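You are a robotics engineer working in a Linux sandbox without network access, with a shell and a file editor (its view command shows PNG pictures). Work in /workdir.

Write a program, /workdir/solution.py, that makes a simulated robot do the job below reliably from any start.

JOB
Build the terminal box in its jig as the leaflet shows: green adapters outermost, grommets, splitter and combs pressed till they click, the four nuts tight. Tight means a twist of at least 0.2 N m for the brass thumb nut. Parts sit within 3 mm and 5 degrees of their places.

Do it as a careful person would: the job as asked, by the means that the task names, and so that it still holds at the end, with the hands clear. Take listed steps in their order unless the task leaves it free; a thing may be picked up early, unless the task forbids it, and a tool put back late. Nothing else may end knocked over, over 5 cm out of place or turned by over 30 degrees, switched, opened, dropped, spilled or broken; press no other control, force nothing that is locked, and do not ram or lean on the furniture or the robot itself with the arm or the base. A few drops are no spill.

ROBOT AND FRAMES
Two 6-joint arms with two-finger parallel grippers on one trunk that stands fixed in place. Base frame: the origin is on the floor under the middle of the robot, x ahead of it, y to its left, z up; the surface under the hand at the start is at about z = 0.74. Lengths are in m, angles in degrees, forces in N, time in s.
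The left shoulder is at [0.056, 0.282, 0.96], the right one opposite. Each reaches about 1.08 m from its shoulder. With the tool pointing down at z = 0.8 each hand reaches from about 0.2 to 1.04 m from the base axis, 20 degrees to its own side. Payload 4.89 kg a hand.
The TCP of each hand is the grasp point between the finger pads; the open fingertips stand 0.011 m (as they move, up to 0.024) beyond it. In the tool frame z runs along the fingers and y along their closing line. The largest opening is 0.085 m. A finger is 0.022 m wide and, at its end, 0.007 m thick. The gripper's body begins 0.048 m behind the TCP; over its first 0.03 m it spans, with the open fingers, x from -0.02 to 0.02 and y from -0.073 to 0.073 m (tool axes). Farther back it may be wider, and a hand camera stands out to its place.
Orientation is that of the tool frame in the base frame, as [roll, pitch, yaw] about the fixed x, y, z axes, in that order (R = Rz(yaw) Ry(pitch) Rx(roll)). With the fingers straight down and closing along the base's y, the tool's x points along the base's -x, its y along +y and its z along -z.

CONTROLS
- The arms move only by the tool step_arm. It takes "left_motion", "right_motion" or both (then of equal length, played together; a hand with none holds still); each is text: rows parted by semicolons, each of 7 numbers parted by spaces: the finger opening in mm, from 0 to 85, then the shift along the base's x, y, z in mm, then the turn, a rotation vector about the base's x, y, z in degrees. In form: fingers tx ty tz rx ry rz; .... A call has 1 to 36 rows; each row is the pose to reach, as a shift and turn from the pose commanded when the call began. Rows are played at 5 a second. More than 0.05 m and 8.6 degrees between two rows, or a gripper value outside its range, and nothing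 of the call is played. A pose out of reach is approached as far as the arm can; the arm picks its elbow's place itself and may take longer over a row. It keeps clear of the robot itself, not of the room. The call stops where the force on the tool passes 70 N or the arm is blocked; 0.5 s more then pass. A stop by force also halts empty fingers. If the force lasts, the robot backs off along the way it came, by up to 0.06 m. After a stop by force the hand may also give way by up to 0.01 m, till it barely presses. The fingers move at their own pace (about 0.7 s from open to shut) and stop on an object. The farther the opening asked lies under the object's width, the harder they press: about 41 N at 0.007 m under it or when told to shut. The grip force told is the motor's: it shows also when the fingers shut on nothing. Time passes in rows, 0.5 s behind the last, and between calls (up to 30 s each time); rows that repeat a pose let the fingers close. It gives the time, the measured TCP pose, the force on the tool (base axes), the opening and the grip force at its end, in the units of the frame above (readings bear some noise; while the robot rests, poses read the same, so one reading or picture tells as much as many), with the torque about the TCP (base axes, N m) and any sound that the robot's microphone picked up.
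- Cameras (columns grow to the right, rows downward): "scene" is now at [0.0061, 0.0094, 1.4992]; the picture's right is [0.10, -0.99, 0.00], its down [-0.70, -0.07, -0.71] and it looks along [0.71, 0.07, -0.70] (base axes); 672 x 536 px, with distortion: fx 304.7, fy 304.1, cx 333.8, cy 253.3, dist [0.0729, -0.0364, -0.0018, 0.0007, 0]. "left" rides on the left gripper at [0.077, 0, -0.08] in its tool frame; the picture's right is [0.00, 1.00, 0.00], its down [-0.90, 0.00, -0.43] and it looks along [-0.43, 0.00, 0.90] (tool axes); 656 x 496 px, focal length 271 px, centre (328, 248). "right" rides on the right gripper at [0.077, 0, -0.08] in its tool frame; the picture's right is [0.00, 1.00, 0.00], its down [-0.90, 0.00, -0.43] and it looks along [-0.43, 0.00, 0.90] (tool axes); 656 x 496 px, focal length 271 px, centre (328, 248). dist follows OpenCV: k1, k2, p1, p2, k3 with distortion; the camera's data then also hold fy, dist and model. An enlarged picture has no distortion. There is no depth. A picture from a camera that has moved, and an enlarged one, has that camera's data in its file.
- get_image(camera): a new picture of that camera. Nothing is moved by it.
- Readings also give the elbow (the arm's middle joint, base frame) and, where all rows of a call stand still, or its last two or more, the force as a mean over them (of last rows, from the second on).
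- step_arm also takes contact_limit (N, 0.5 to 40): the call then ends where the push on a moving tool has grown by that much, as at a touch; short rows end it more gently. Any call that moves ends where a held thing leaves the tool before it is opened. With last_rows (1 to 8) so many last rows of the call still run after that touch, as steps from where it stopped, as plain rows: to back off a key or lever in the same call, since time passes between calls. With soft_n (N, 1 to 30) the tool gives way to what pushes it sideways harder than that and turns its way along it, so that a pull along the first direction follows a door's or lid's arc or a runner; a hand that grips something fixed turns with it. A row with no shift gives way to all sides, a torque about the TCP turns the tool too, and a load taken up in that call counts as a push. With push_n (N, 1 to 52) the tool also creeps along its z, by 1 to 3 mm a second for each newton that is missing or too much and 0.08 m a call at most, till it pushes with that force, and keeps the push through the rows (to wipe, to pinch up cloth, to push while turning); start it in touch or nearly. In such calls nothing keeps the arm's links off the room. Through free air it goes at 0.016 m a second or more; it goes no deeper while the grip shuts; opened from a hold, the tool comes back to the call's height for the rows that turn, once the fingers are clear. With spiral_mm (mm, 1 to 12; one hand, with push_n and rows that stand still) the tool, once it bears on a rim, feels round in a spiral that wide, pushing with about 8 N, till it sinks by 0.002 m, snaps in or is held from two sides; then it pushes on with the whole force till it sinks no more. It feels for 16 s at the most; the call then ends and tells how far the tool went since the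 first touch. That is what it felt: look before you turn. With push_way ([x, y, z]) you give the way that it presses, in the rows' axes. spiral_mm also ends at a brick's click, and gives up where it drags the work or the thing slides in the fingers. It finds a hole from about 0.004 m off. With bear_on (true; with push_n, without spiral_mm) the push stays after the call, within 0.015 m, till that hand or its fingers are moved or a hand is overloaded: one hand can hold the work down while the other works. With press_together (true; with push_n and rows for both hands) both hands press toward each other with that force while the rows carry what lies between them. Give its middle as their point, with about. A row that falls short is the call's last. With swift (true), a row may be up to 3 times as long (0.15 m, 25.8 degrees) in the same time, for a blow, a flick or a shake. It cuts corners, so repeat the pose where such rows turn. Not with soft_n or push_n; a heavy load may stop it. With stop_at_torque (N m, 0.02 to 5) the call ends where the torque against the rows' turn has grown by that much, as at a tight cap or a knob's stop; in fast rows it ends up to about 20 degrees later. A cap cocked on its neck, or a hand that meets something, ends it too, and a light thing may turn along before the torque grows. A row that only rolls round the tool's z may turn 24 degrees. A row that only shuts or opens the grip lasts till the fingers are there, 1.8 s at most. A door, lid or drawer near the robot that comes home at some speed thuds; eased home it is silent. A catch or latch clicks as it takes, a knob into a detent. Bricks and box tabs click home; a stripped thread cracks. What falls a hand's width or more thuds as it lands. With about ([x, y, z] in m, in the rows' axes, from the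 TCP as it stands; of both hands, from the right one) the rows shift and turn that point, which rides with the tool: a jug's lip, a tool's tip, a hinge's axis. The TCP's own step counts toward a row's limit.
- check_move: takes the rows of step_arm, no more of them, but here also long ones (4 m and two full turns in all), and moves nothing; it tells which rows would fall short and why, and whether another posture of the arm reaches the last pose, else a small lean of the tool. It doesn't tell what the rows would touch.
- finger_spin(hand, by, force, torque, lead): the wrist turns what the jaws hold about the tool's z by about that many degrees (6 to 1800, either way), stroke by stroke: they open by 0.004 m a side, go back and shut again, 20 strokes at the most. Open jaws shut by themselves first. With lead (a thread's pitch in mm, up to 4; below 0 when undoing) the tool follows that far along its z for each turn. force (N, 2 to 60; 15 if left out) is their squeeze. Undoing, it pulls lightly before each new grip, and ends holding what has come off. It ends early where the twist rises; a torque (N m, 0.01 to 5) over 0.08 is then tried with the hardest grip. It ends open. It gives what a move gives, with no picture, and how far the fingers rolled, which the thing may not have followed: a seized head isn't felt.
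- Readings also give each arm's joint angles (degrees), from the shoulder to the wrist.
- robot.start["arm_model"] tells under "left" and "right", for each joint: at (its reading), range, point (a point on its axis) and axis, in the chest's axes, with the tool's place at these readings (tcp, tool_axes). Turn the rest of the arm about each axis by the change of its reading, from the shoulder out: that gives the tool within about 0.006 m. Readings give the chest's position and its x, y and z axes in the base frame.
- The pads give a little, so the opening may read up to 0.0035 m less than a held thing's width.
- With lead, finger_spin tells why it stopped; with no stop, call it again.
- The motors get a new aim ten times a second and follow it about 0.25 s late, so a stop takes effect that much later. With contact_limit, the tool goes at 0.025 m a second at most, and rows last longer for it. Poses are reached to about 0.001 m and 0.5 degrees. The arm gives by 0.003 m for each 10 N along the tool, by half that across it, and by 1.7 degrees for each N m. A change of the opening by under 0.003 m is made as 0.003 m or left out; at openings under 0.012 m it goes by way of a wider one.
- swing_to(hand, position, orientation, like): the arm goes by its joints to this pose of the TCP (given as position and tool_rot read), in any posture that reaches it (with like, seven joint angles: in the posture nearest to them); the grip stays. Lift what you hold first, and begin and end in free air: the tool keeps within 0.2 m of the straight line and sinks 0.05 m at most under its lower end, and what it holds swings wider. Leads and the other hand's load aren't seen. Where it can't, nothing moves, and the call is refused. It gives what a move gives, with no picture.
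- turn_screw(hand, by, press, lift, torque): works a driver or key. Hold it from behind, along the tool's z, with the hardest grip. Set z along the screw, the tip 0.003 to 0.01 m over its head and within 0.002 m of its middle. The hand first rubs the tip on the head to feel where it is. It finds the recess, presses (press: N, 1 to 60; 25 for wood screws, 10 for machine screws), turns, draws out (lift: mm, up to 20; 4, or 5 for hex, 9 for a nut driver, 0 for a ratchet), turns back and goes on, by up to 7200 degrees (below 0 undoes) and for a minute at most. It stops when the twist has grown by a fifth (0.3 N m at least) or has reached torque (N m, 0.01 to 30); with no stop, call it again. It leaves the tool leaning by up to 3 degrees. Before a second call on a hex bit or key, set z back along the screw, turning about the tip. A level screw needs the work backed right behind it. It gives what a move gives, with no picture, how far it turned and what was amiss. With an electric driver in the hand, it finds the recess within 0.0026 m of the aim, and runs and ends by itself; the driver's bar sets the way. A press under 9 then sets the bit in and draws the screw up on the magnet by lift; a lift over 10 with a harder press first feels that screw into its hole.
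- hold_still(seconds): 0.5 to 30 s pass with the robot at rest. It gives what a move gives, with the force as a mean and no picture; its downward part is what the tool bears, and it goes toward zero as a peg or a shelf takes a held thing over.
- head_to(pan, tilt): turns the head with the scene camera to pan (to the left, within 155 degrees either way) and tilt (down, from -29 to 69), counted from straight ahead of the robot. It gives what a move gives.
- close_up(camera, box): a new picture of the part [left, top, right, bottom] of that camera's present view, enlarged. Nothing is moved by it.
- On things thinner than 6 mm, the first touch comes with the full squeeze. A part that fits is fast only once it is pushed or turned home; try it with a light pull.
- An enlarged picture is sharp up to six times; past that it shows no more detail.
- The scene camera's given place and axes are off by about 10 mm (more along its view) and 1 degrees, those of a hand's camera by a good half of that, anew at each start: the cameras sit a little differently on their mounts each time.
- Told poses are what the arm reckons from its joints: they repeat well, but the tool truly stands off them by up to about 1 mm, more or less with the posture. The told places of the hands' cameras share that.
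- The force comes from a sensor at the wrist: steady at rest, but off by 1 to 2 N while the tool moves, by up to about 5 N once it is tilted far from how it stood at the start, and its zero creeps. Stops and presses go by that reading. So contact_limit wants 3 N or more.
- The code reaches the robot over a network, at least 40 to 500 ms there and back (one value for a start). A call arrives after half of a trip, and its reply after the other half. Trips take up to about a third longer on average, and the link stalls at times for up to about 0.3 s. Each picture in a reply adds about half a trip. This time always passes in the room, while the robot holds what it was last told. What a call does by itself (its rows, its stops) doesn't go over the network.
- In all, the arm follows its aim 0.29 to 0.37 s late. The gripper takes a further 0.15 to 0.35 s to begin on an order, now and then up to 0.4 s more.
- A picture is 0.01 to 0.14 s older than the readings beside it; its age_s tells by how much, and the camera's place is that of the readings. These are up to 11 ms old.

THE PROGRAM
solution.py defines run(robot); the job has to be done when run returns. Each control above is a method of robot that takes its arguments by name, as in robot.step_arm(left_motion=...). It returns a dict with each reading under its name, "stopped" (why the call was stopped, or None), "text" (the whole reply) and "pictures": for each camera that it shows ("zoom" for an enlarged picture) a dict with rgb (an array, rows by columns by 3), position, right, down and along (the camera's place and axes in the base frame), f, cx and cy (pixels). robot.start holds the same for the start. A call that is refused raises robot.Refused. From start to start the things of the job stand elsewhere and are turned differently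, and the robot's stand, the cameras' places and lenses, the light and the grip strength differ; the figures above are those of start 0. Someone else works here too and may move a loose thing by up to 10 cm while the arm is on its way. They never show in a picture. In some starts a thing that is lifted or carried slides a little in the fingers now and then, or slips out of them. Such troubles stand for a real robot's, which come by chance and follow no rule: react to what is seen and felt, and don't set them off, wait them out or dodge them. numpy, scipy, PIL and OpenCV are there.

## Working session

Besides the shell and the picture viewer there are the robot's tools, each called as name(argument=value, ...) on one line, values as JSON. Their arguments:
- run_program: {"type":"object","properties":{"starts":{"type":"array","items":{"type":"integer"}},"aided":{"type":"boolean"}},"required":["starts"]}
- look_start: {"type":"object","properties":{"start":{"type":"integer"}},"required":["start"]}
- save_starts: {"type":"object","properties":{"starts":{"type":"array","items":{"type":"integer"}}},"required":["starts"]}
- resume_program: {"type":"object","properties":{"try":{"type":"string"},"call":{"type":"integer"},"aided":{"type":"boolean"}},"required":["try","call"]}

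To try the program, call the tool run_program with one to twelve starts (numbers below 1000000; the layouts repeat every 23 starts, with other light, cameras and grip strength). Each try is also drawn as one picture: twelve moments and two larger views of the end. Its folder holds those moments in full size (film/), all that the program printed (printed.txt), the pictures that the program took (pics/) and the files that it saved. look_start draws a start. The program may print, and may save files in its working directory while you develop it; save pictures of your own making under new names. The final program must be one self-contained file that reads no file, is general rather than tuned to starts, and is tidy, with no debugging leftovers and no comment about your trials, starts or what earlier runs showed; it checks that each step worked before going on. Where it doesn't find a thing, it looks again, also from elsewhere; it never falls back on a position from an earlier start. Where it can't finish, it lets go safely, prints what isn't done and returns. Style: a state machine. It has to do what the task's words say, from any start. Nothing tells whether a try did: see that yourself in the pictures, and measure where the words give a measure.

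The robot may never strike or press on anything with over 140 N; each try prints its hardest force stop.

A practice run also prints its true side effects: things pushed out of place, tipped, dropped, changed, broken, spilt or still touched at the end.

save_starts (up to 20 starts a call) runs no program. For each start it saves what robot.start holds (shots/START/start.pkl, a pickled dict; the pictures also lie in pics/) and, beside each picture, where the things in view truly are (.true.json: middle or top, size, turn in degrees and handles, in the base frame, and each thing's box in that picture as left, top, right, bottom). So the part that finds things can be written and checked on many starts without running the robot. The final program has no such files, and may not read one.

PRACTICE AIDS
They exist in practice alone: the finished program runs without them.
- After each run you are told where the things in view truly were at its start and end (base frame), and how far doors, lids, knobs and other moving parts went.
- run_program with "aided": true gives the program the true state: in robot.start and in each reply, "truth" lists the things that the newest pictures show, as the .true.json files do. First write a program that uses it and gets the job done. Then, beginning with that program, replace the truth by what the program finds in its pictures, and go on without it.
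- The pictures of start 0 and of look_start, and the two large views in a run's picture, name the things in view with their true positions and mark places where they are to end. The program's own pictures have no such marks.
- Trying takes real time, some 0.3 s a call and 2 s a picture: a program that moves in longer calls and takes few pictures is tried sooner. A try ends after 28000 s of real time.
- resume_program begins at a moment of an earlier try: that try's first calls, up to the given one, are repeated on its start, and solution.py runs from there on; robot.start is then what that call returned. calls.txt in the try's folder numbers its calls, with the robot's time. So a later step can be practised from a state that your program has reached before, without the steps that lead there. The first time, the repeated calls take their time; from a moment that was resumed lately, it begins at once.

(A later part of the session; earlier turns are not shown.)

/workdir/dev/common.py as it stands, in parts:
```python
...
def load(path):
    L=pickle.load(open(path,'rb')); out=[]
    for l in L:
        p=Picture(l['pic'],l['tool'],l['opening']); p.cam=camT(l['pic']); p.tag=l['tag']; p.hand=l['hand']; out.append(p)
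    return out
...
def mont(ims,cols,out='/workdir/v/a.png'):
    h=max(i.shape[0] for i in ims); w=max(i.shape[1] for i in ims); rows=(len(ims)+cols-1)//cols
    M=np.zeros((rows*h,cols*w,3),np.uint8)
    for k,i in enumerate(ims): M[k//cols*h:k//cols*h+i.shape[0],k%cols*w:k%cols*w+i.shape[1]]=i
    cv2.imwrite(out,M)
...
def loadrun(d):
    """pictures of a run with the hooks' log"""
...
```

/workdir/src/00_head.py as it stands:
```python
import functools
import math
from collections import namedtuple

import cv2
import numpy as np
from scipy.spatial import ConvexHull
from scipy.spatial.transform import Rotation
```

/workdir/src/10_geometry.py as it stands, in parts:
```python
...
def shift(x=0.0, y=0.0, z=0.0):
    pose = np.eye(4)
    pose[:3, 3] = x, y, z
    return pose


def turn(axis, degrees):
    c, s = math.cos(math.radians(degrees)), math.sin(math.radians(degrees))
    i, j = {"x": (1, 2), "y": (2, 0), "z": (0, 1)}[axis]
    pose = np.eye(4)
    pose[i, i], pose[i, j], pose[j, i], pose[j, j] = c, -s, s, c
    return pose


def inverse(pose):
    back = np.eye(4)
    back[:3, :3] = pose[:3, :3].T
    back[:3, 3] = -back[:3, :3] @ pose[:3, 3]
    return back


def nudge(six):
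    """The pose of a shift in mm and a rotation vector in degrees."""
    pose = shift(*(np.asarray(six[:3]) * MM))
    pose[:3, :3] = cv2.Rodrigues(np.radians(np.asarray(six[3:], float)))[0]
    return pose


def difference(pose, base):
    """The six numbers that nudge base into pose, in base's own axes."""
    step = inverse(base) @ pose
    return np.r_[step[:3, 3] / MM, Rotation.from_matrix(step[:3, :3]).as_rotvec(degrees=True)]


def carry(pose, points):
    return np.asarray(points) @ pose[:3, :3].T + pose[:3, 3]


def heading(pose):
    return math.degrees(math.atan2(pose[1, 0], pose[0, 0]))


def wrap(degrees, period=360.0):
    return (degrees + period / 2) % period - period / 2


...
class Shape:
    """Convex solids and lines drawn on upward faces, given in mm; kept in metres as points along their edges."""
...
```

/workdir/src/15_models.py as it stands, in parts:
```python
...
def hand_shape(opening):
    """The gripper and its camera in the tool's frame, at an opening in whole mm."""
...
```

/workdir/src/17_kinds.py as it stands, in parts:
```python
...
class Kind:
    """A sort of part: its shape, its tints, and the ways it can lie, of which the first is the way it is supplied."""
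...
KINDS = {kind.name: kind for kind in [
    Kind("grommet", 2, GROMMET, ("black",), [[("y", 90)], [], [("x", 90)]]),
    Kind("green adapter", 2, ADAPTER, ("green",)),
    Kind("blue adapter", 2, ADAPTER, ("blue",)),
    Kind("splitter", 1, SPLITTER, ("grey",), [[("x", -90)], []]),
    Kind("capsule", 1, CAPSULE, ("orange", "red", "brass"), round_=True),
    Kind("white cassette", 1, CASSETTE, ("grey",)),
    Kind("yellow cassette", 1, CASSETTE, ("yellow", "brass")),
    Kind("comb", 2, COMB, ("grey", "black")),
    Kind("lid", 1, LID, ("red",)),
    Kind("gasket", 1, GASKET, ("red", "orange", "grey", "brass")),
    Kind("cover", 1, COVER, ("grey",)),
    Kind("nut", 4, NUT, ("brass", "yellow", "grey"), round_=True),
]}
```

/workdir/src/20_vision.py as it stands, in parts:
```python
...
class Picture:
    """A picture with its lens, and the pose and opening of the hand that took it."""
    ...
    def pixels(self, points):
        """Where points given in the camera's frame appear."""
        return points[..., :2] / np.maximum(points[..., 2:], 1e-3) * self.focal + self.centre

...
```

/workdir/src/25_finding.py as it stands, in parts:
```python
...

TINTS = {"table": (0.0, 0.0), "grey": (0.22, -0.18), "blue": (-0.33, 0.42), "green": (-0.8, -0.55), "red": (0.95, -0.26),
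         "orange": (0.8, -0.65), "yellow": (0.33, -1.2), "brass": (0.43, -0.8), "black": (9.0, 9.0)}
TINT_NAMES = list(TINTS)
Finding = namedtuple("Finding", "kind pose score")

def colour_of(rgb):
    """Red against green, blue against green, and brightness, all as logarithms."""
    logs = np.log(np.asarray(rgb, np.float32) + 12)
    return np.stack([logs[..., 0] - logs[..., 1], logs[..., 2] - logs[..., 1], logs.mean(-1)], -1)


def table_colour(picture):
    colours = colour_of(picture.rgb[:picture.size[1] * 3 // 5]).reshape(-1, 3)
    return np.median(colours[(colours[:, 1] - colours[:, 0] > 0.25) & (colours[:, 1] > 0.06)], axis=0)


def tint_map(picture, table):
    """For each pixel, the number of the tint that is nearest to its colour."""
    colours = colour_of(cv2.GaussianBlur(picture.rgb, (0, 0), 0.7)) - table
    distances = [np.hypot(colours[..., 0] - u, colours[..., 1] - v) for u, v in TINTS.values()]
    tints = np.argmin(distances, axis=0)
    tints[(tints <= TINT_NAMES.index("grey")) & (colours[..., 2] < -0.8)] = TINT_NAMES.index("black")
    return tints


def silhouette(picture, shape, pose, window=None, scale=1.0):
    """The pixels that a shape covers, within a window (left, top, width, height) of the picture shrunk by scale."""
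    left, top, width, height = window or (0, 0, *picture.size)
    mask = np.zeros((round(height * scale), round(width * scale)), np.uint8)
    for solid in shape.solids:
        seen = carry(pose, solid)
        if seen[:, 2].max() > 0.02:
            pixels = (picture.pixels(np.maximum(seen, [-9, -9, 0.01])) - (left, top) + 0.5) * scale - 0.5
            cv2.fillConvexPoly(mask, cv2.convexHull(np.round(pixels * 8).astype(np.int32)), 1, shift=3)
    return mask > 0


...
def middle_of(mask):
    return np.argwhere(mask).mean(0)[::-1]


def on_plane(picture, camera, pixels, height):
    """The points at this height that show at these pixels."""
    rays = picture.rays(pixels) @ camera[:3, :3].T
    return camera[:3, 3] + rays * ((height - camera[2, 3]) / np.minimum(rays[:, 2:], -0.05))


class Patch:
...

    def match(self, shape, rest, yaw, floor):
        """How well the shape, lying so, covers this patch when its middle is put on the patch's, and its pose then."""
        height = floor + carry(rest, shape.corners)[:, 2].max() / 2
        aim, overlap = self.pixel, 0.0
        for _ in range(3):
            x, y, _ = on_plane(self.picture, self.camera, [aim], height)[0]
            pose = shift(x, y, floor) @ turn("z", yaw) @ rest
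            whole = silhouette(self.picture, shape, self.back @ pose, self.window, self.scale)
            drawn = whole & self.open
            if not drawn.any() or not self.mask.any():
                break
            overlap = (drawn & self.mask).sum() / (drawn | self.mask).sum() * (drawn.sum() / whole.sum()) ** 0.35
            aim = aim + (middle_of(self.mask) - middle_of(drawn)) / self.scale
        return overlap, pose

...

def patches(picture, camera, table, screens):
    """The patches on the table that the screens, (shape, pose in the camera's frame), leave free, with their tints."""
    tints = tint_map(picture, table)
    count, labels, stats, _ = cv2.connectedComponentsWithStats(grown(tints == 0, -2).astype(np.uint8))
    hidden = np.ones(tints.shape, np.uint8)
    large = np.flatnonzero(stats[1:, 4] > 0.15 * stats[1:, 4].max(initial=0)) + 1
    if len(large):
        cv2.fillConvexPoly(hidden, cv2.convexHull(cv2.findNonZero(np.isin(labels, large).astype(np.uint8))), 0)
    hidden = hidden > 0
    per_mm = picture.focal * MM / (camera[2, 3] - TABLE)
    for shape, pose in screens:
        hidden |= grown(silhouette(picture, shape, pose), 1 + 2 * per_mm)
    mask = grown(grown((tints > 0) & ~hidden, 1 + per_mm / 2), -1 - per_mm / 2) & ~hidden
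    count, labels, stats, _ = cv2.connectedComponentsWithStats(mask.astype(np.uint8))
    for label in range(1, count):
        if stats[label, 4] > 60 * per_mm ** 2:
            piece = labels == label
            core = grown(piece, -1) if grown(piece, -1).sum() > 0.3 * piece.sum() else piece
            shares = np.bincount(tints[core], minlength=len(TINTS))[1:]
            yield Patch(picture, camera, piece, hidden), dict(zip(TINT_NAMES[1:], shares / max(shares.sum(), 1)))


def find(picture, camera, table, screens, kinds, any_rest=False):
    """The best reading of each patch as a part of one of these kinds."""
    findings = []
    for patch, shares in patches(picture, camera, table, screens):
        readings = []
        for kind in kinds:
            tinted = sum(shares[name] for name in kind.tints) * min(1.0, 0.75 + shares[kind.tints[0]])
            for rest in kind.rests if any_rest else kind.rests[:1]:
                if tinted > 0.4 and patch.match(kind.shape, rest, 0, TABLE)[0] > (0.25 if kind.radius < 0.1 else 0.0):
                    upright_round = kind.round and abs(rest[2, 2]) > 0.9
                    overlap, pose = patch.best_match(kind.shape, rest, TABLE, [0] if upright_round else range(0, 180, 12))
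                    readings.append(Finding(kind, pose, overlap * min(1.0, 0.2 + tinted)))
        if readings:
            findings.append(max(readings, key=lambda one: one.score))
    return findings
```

```bash
cd /workdir && cat >> dev/common.py <<'E'
PAL=np.array([[200,150,110],[255,255,255],[255,0,0],[0,200,0],[0,0,255],[0,140,255],[0,255,255],[30,110,140],[0,0,0]],np.uint8)
def tintview(p,table): return PAL[tint_map(p,table)]
E
cat > /tmp/a.py <<'E'
exec(open('/workdir/dev/common.py').read())
ims=[]
for s,k in((0,1),(4,1),(5,1)):
    p=loadrun(f'runs/006_start{s}')[k]
    ims+=[cv2.resize(i[30:300,130:656],None,fx=1.25,fy=1.25,interpolation=cv2.INTER_NEAREST) for i in (p.rgb[:,:,::-1],tintview(p,table_colour(p)))]
mont(ims,2)
E
python3 /tmp/a.py
```

```text
(no output)
```

View /workdir/v/a.png

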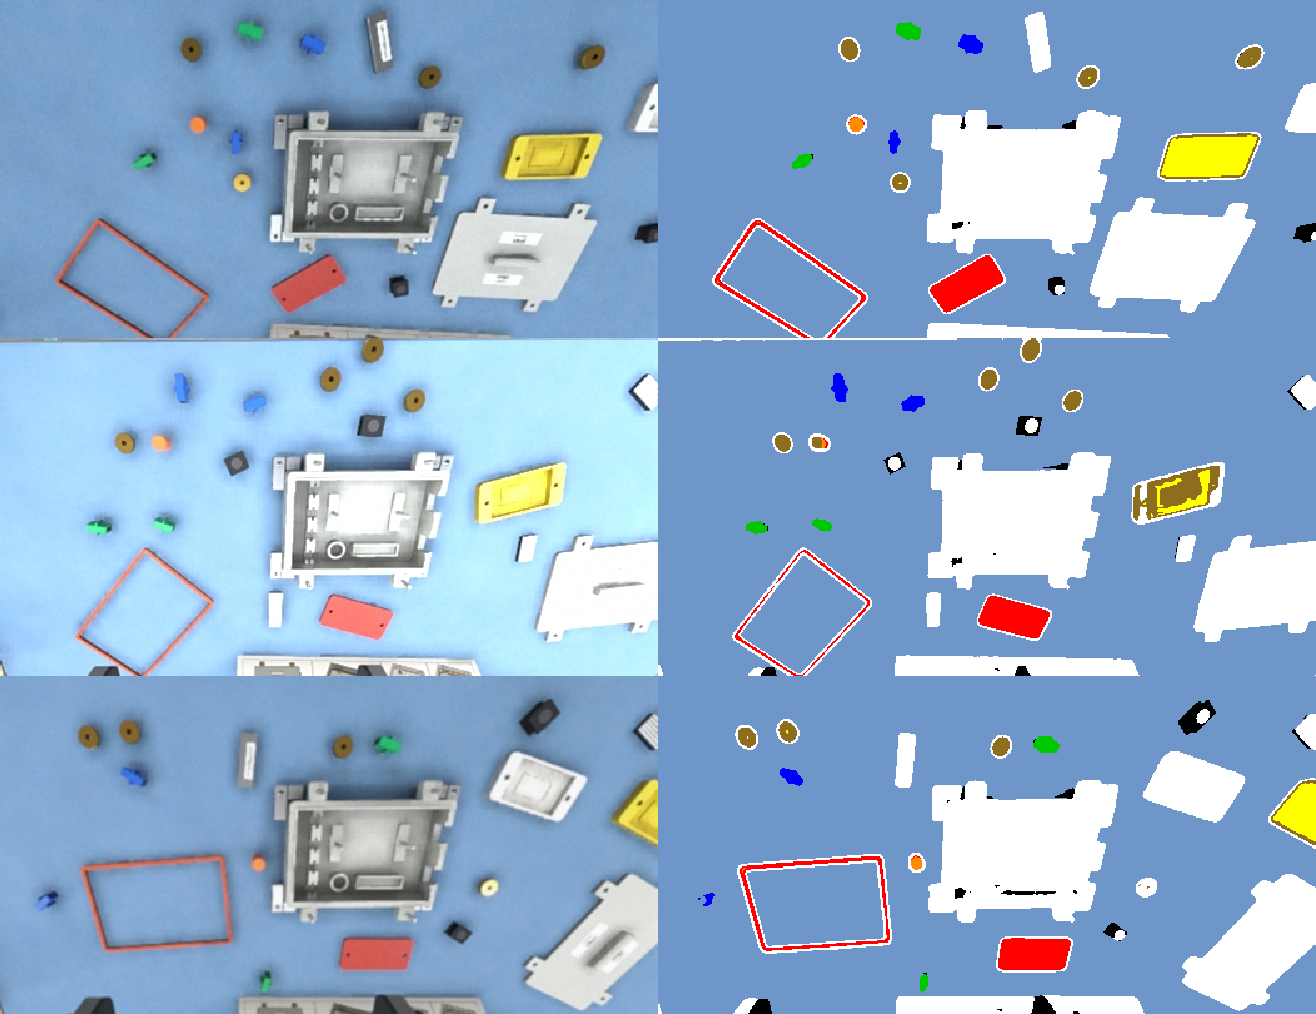

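```bash
cd /workdir && python3 - <<'E'
s=open('src/25_finding.py').read()
a=s.index('TINTS = {'); b=s.index('Finding = ')
s=s[:a]+'''TINTS = ["table", "pale", "dark", "blue", "green", "yellow", "orange", "red"]
TABLE_CHROMA = np.array([-0.22, 0.19])
'''+s[b:]
a=s.index('def tint_map'); b=s.index('def silhouette')
s=s[:a]+'''def tint_map(picture, table):
    """For each pixel, the number of its tint. The table's colour serves as the white balance."""
    colours = colour_of(cv2.GaussianBlur(picture.rgb, (0, 0), 0.7)) - table
    chroma, light = colours[..., :2] + TABLE_CHROMA, colours[..., 2]
    strength = np.linalg.norm(chroma, axis=-1) / np.linalg.norm(TABLE_CHROMA)
    hue = np.degrees(np.arctan2(chroma[..., 1], chroma[..., 0]))
    bluish, greyish = (hue > 70) & (hue < 170), strength < 0.55
    rules = {"dark": (light < -0.45) & greyish | (light < -0.9) & (strength < 1.3), "pale": greyish,
             "blue": bluish & (strength > 1.55), "table": bluish, "green": np.abs(hue) > 125, "yellow": hue < -57, "orange": hue < -22}
    return np.select(list(rules.values()), [TINTS.index(name) for name in rules], TINTS.index("red"))


'''+s[b:]
s=s.replace("TINT_NAMES[1:]","TINTS[1:]").replace("min(1.0, 0.75 + shares[kind.tints[0]])","min(1.0, 0.6 + 2 * shares[kind.tints[0]])")
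a=s.index('    def match('); b=s.index('def patches')
s=s[:a]+'''    def drawn(self, shape, pose):
        """How well the shape at this pose covers the patch, and the pixels where it would show."""
        whole = silhouette(self.picture, shape, self.back @ pose, self.window, self.scale)
        shown = whole & self.open
        overlap = (shown & self.mask).sum() / max((shown | self.mask).sum(), 1)
        return overlap * (shown.sum() / max(whole.sum(), 1)) ** 0.35, shown

    def match(self, shape, rest, yaw, floor):
        """The overlap and the pose of the shape, lying so, when its middle is put on the patch's."""
        height = floor + carry(rest, shape.corners)[:, 2].max() / 2
        aim = self.pixel
        for _ in range(3):
            x, y, _ = on_plane(self.picture, self.camera, [aim], height)[0]
            pose = shift(x, y, floor) @ turn("z", yaw) @ rest
            overlap, shown = self.drawn(shape, pose)
            if not shown.any() or not self.mask.any():
                break
            aim = aim + (middle_of(self.mask) - middle_of(shown)) / self.scale
        return overlap, pose

    def best_match(self, shape, rest, floor, yaws):
        best, pose = max((self.match(shape, rest, yaw, floor) for yaw in yaws), key=lambda one: one[0])
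        for size in (4, 4, 2, 2, 1):
            for axis, sign in itertools.product((0, 1, 5) if len(yaws) > 1 else (0, 1), BOTH):
                place = shift(*(pose @ inverse(rest))[:3, 3])
                other = place @ nudge(np.eye(6)[axis] * sign * size) @ inverse(place) @ pose
                overlap = self.drawn(shape, other)[0]
                if overlap > best:
                    best, pose = overlap, other
        return best, pose


'''+s[b:]
open('src/25_finding.py','w').write(s)
s=open('src/17_kinds.py').read()
s=s.replace('GROMMET, ("black",)','GROMMET, ("dark",)').replace('SPLITTER, ("grey",)','SPLITTER, ("pale", "dark")').replace('("orange", "red", "brass")','("orange", "red", "yellow")')
s=s.replace('CASSETTE, ("grey",)','CASSETTE, ("pale",)').replace('("yellow", "brass")','("yellow",)').replace('("grey", "black")','("pale", "dark")')
s=s.replace('("red", "orange", "grey", "brass")','("red", "orange", "pale", "dark")').replace('COVER, ("grey",)','COVER, ("pale",)').replace('("brass", "yellow", "grey")','("yellow", "pale", "dark")')
open('src/17_kinds.py','w').write(s)
E
sed -i 's/^import math$/import itertools\nimport math/' src/00_head.py
sed -i 's/^PAL=.*/PAL=np.array([[200,150,110],[255,255,255],[0,0,0],[255,0,0],[0,200,0],[0,255,255],[0,140,255],[0,0,255]],np.uint8)/' dev/common.py
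cat > dev/t_survey.py <<'E'
exec(open('/workdir/dev/common.py').read())
import time
TR=pickle.load(open('dev/truth.pkl','rb'))
HK=Kind('housing',1,Shape([s/MM for s in HOUSING.solids[:8]+HOUSING.solids[-4:]+JIG.solids],spacing=20),('pale','dark'))
for s in range(12):
    P=loadrun(f'runs/006_start{s}'); t0=time.process_time(); o=[]
    for p in P[:2]:
        cam=p.tool@N
        F=find(p,cam,table_colour(p),[(hand_shape(85),inverse(N))],list(KINDS.values())+[HK])
        for f in F:
            c=carry(f.pose,f.kind.middle)
            if c[0]>1.1 or c[1]<-0.45: continue
            if f.kind.name=='housing': o.append('H%d'%(f.score*100)); continue
            key={'green adapter':'green','blue adapter':'blue','white cassette':'white','yellow cassette':'yellow'}.get(f.kind.name,f.kind.name)
            d=min([np.linalg.norm(np.array(t['centre'][:2])-c[:2]) for t in TR[s] if key in t['name']])
            bad=d>0.025 and key!='nut'
            if bad or f.score<0.65: o.append('%s%s%d'%(f.kind.name[:3],'!' if bad else '',f.score*100))
        o.append('|')
    print(s,'%.1fs'%(time.process_time()-t0),' '.join(o))
E
python3 dev/t_survey.py
```

```text
0 1.6s H94 gas!43 | spl!81 H96 |
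1 1.9s H92 gro!32 | H83 |
2 1.4s H68 | H75 com!63 gas62 |
3 1.7s spl37 H93 gas43 | H92 spl!80 |
4 1.6s H91 gas32 | nut62 H89 nut58 |
5 1.7s spl64 H83 | H95 gro62 |
6 1.8s H92 gas56 | gro63 H90 |
7 1.5s spl!60 H96 | H89 |
8 1.9s H80 com!48 | H91 spl!83 |
9 1.6s H94 gas58 gro!35 | H94 |
10 1.8s H91 | H92 spl!79 |
11 1.8s H95 | gro42 H88 com!49 |
```

```bash
cd /workdir && cat > /tmp/a.py <<'E'
exec(open('/workdir/dev/common.py').read())
HK=Kind('housing',1,Shape([s/MM for s in HOUSING.solids[:8]+HOUSING.solids[-4:]+JIG.solids],spacing=20),('pale','dark'))
ims=[]
for s,k in((0,1),(8,1),(2,0),(7,0)):
    p=loadrun(f'runs/006_start{s}')[k]; cam=p.tool@N
    F=find(p,cam,table_colour(p),[(hand_shape(85),inverse(N))],list(KINDS.values())+[HK])
    im=p.rgb[:,:,::-1].copy()
    for f in F:
        m=silhouette(p,f.kind.shape,inverse(cam)@f.pose).astype(np.uint8)
        cv2.drawContours(im,cv2.findContours(m,cv2.RETR_LIST,cv2.CHAIN_APPROX_NONE)[0],-1,(255,0,255),1)
        u,v=p.pixels(carry(inverse(cam)@f.pose,f.kind.middle)).astype(int); cv2.putText(im,'%s%d'%(f.kind.name[:3],f.score*100),(u+8,v),0,0.4,(0,0,0),1)
    ims.append(im[:380])
mont(ims,2)
E
python3 /tmp/a.py
```

```text
(no output)
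```

View /workdir/v/a.png

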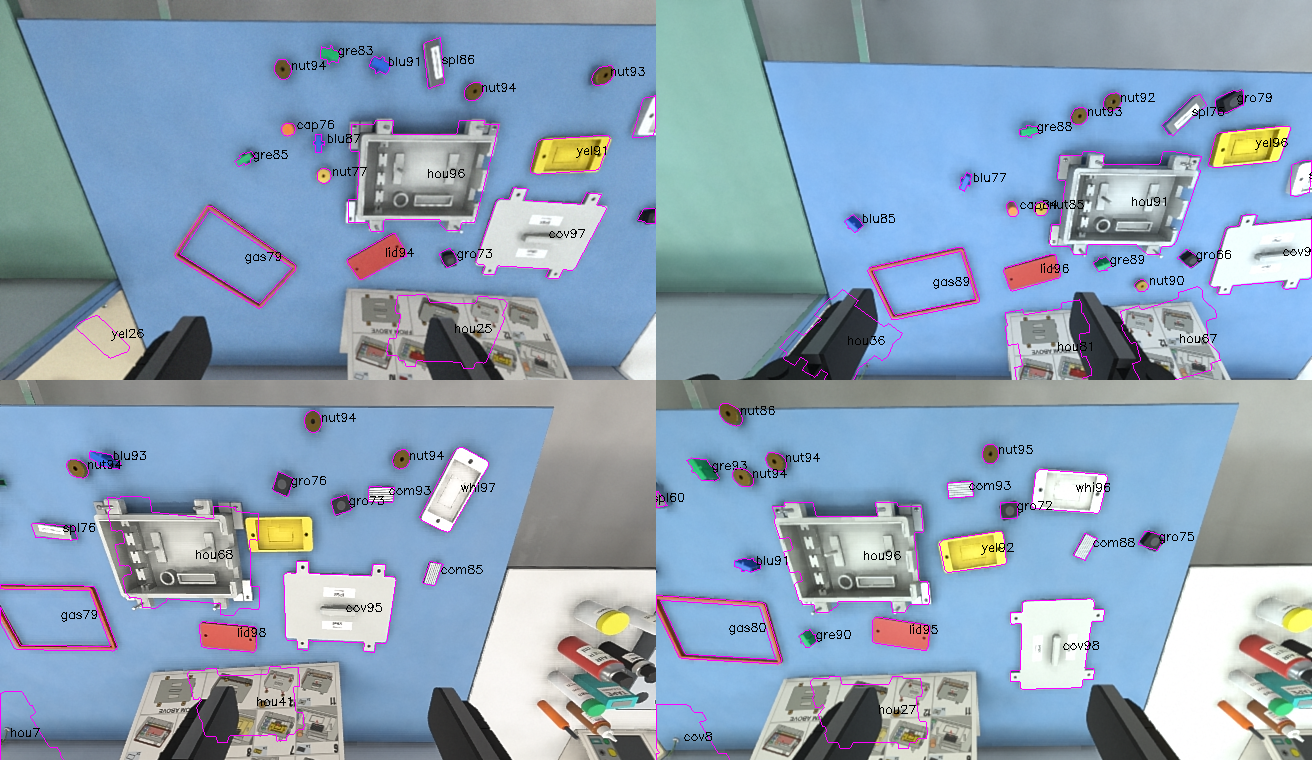

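```bash
cd /workdir && cat > src/30_arm.py <<'E'


# ---------------------------------------------------------------------------------------------------------------------
# The arms
# ---------------------------------------------------------------------------------------------------------------------

DOWN = np.diag([-1.0, 1.0, -1.0, 1.0])
MOUNT = shift(0.077, 0, -0.08) @ turn("y", -25.5) @ turn("z", 90)
Posture = namedtuple("Posture", "stretch roll joints")


class Mishap(Exception):
    """A step didn't go as it should."""


class Dropped(Mishap):
    """The held part has left the fingers."""


def tool_pose(position, yaw=0.0, lean=(0.0, 0.0)):
    """The tool pointing down, turned by yaw and then tipped by a level rotation vector, both in degrees."""
    return shift(*position) @ nudge([0, 0, 0, *lean, 0]) @ turn("z", yaw) @ DOWN


def yaw_and_lean(pose):
    axis = np.cross(-UP, pose[:3, 2])
    lean = axis[:2] / max(np.linalg.norm(axis), 1e-12) * tilt(pose @ DOWN)
    return heading(nudge([0, 0, 0, *-lean, 0]) @ pose @ DOWN), lean


def tilt(pose):
    return math.degrees(math.atan2(math.hypot(pose[0, 2], pose[1, 2]), pose[2, 2]))


def raised(pose, height):
    return shift(0, 0, height) @ pose


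class Link:
    """Passes calls on to the robot, and keeps its newest readings and what it has heard."""

    def __init__(self, robot):
        self.robot, self.readings, self.heard = robot, robot.start, ""

    def call(self, control, **arguments):
        try:
            reply = getattr(self.robot, control)(**arguments)
        except self.robot.Refused as refusal:
            raise Mishap(f"{control} was refused: {refusal}") from refusal
        if "left_position" in reply:
            self.readings = reply
            self.heard += reply["text"]
        return reply


class Arm:
    def __init__(self, link, side):
        self.link, self.side = link, side
        self.outward = 1 if side == "left" else -1
        self.shoulder = np.array([0.06, 0.42 * self.outward, 0.96])
        self.home = tool_pose([0.55, 0.5 * self.outward, 1.05])
        self.mount, self.table_colour, self.asked = MOUNT, None, 85.0

    def reading(self, name):
        return self.link.readings[f"{self.side}_{name}"]

    @property
    def tool(self):
        pose = shift(*self.reading("position"))
        pose[:3, :3] = Rotation.from_euler("xyz", self.reading("tool_rot"), degrees=True).as_matrix()
        return pose

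    @property
    def opening(self):
        return self.reading("opening") / MM

    def posture(self, pose):
        """How far the elbow is stretched and the wrist rolled at this pose, and where the wrist's joints are."""
        wrist = pose[:3, 3] - 0.242 * pose[:3, 2]
        x, y, _ = wrist - self.shoulder
        angle = math.atan2(y, x) + self.outward * math.asin(min(1.0, 0.134 / math.hypot(x, y)))
        across = np.array([-math.sin(angle), math.cos(angle), 0.0])
        ahead = np.cross(pose[:3, 2], across)
        ahead /= np.linalg.norm(ahead)
        bend = wrist - 0.1 * ahead
        forearm = bend + 0.134 * self.outward * across
        roll = math.degrees(math.atan2(pose[:3, 1] @ ahead, -pose[:3, 0] @ ahead))
        return Posture(np.linalg.norm(forearm - self.shoulder), roll, np.array([wrist, bend, forearm]))

    def reaches(self, pose):
        posture = self.posture(pose)
        return 0.3 < posture.stretch < 0.811 and abs(posture.roll) < 168

    def play(self, poses, **options):
        """Plays the poses as rows. They count from the measured pose, which takes out the arm's standing error."""
        start = self.tool
        rows = []
        for pose in poses:
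            rotation = Rotation.from_matrix(pose[:3, :3] @ start[:3, :3].T).as_rotvec(degrees=True)
            rows.append(" ".join(f"{value:.3f}" for value in (self.asked, *(pose[:3, 3] - start[:3, 3]) / MM, *rotation)))
        return self.link.call("step_arm", **{f"{self.side}_motion": "; ".join(rows)}, **options)

    def line(self, start, end, stride):
        """Poses from start to end, at most a stride apart, along which the wrist rolls within its range."""
        (yaw0, lean0), (yaw1, lean1) = yaw_and_lean(start), yaw_and_lean(end)
        rolled = self.posture(start).roll - self.posture(end).roll
        swing = rolled + wrap(yaw1 - yaw0 - rolled)
        way = end[:3, 3] - start[:3, 3]
        count = math.ceil(max(np.linalg.norm(way) / stride, (abs(swing) + np.linalg.norm(lean1 - lean0)) / 7.5, 0.1))
        return [tool_pose(start[:3, 3] + way * k / count, yaw0 + swing * k / count, lean0 + (lean1 - lean0) * k / count)
                for k in range(1, count + 1)]

    def move(self, *stations, stride=0.035):
        """Goes through free air by way of the stations, and checks that it has come to the last."""
        poses = []
        for station in stations:
            poses += self.line(poses[-1] if poses else self.tool, station, stride) + [station]
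        for first in range(0, len(poses), 36):
            stopped = self.play(poses[first:first + 36])["stopped"]
            if stopped:
                raise Mishap(f"the {self.side} arm was stopped: {stopped}")
        error = difference(self.tool, stations[-1])
        if np.linalg.norm(error[:3]) > 3 or np.linalg.norm(error[3:]) > 2:
            raise Mishap(f"the {self.side} arm fell short")

    def fingers(self, opening):
        self.asked = float(np.clip(opening, 0, 85))
        self.play([self.tool] * 2)

    def look(self, point=None, radius=None):
        """A picture; with a point and a radius, an enlarged one of the ball around that point."""
        if point is None:
            data = self.link.call("get_image", camera=self.side)["pictures"][self.side]
        else:
            whole = self.link.robot.start["pictures"][self.side]
            size = np.array(whole["rgb"].shape[1::-1])
            seen = carry(inverse(self.tool @ self.mount), point)
            half = size / size[1] * np.clip(whole["f"] * radius * np.linalg.norm(seen) / seen[2] ** 2, size[1] / 12, size[1] / 2)
            middle = np.clip(seen[:2] / seen[2] * whole["f"] + (whole["cx"], whole["cy"]), half, size - half)
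            box = [round(value) for value in (*middle - half, *middle + half)]
            data = self.link.call("close_up", camera=self.side, box=box)["pictures"]["zoom"]
        return Picture(data, self.tool, self.opening)
E
cat > /tmp/a.py <<'E'
exec(open('/workdir/dev/common.py').read())
print(np.abs(MOUNT-N).max())
class L: pass
A={s:Arm(None,s) for s in('left','right')}
B=pickle.load(open('runs/005_start0/log.pkl','rb'))
for l in B[::5]:
    T=l['tool']; p=A[l['hand']].posture(T); q=l['joints']; y,le=yaw_and_lean(T)
    print(l['hand'],round(p.stretch,4),round(np.sqrt(.425**2+.392**2+2*.425*.392*np.cos(np.radians(q[3]))),4),round(p.roll,1),q[6],np.abs(tool_pose(T[:3,3],y,le)-T).max()<1e-9)
S=pickle.load(open('shots/0/start.pkl','rb'))
print([ (j['range']) for j in S['arm_model']['left']['joints']] if 'joints' in S['arm_model']['left'] else S['arm_model']['left'])
TR=pickle.load(open('dev/truth.pkl','rb'))
for s,v in TR.items():
    t=[t for t in v if 'lid' in t['name']][0]; P=shift(*t['centre'][:2],.74)@turn('z',t['yaw']); best=None
    for skew in(0,10,20,30,40):
        for lean in(0,10,20,30,40,50):
            for sl in BOTH:
              for sk in BOTH:
                for off in(0,-35,35):
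                    for a in A.values():
                        T=P@shift(off*MM,0,0.02)@turn('z',sk*skew)@turn('y',sl*lean)@DOWN
                        if best is None and a.posture(T).stretch<0.811: best=(a.side,skew,lean,off)
    print(s,best,end='; ')
E
python3 /tmp/a.py
```

```text
6.890319170488324e-05
left 0.7457 0.7459 -3.6 3.6 True
left 0.5849 0.5847 17.1 -17.0 True
left 0.5765 0.5762 121.5 -121.5 True
left 0.7891 0.7894 -54.4 54.4 True
left 0.6249 0.6253 -45.1 45.1 True
left 0.7194 0.7195 106.4 -106.5 True
left 0.735 0.7351 2.7 -2.7 True
left 0.3145 0.3141 9.1 -9.1 True
right 0.6943 0.6942 -55.2 -55.2 True
left 0.5588 0.5588 -103.4 103.5 True
right 0.4844 0.4844 -96.8 -96.8 True
{'at': [1.76, 18.16, 0.0, 87.46, 105.71, 90.07, 1.66], 'range': [[-170.0, 170.0], [-95.0, 112.0], [0.0, 0.0], [2.0, 164.0], [-66.0, 273.0], [-170.0, 170.0], [-175.0, 175.0]], 'point': [[0.06, 0.42, 0.0], [0.0558, 0.2821, 0.0], [0.0558, 0.2821, 0.0], [0.1922, 0.4089, 0.4038], [0.5695, 0.3974, 0.2983], [0.5656, 0.2704, 0.2983], [0.6658, 0.2675, 0.1985]], 'axis': [[0.0, 0.0, -1.0], [0.0306, 0.9995, 0.0], [0.0, 0.0, 0.0], [0.0306, 0.9995, 0.0], [-0.0306, -0.9995, 0.0], [0.9995, -0.0306, 0.0017], [-0.0017, -0.0011, 1.0]], 'slides': [False, False, False, False, False, False, False], 'tcp': [0.666, 0.2676, 0.0564], 'tool_axes': [[-1.0, 0.0016, -0.0017], [0.0016, 1.0, 0.0011], [0.0017, 0.0011, -1.0]]}
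0 ('left', 0, 10, -35); 1 ('left', 0, 10, 35); 2 ('left', 10, 10, 0); 3 ('left', 10, 30, 0); 4 ('right', 0, 50, -35); 5 ('left', 0, 10, -35); 6 ('left', 0, 20, -35); 7 ('left', 0, 0, 0); 8 ('left', 0, 30, -35); 9 ('left', 10, 10, 35); 10 ('left', 0, 20, -35); 11 ('left', 0, 40, 35); 12 ('left', 0, 10, 35); 13 ('left', 0, 0, 35); 14 ('left', 10, 40, 0); 15 ('left', 10, 20, 0); 16 ('left', 0, 0, 0); 17 ('left', 0, 10, 0); 18 ('left', 0, 0, 0); 19 ('left', 0, 0, -35); 
```

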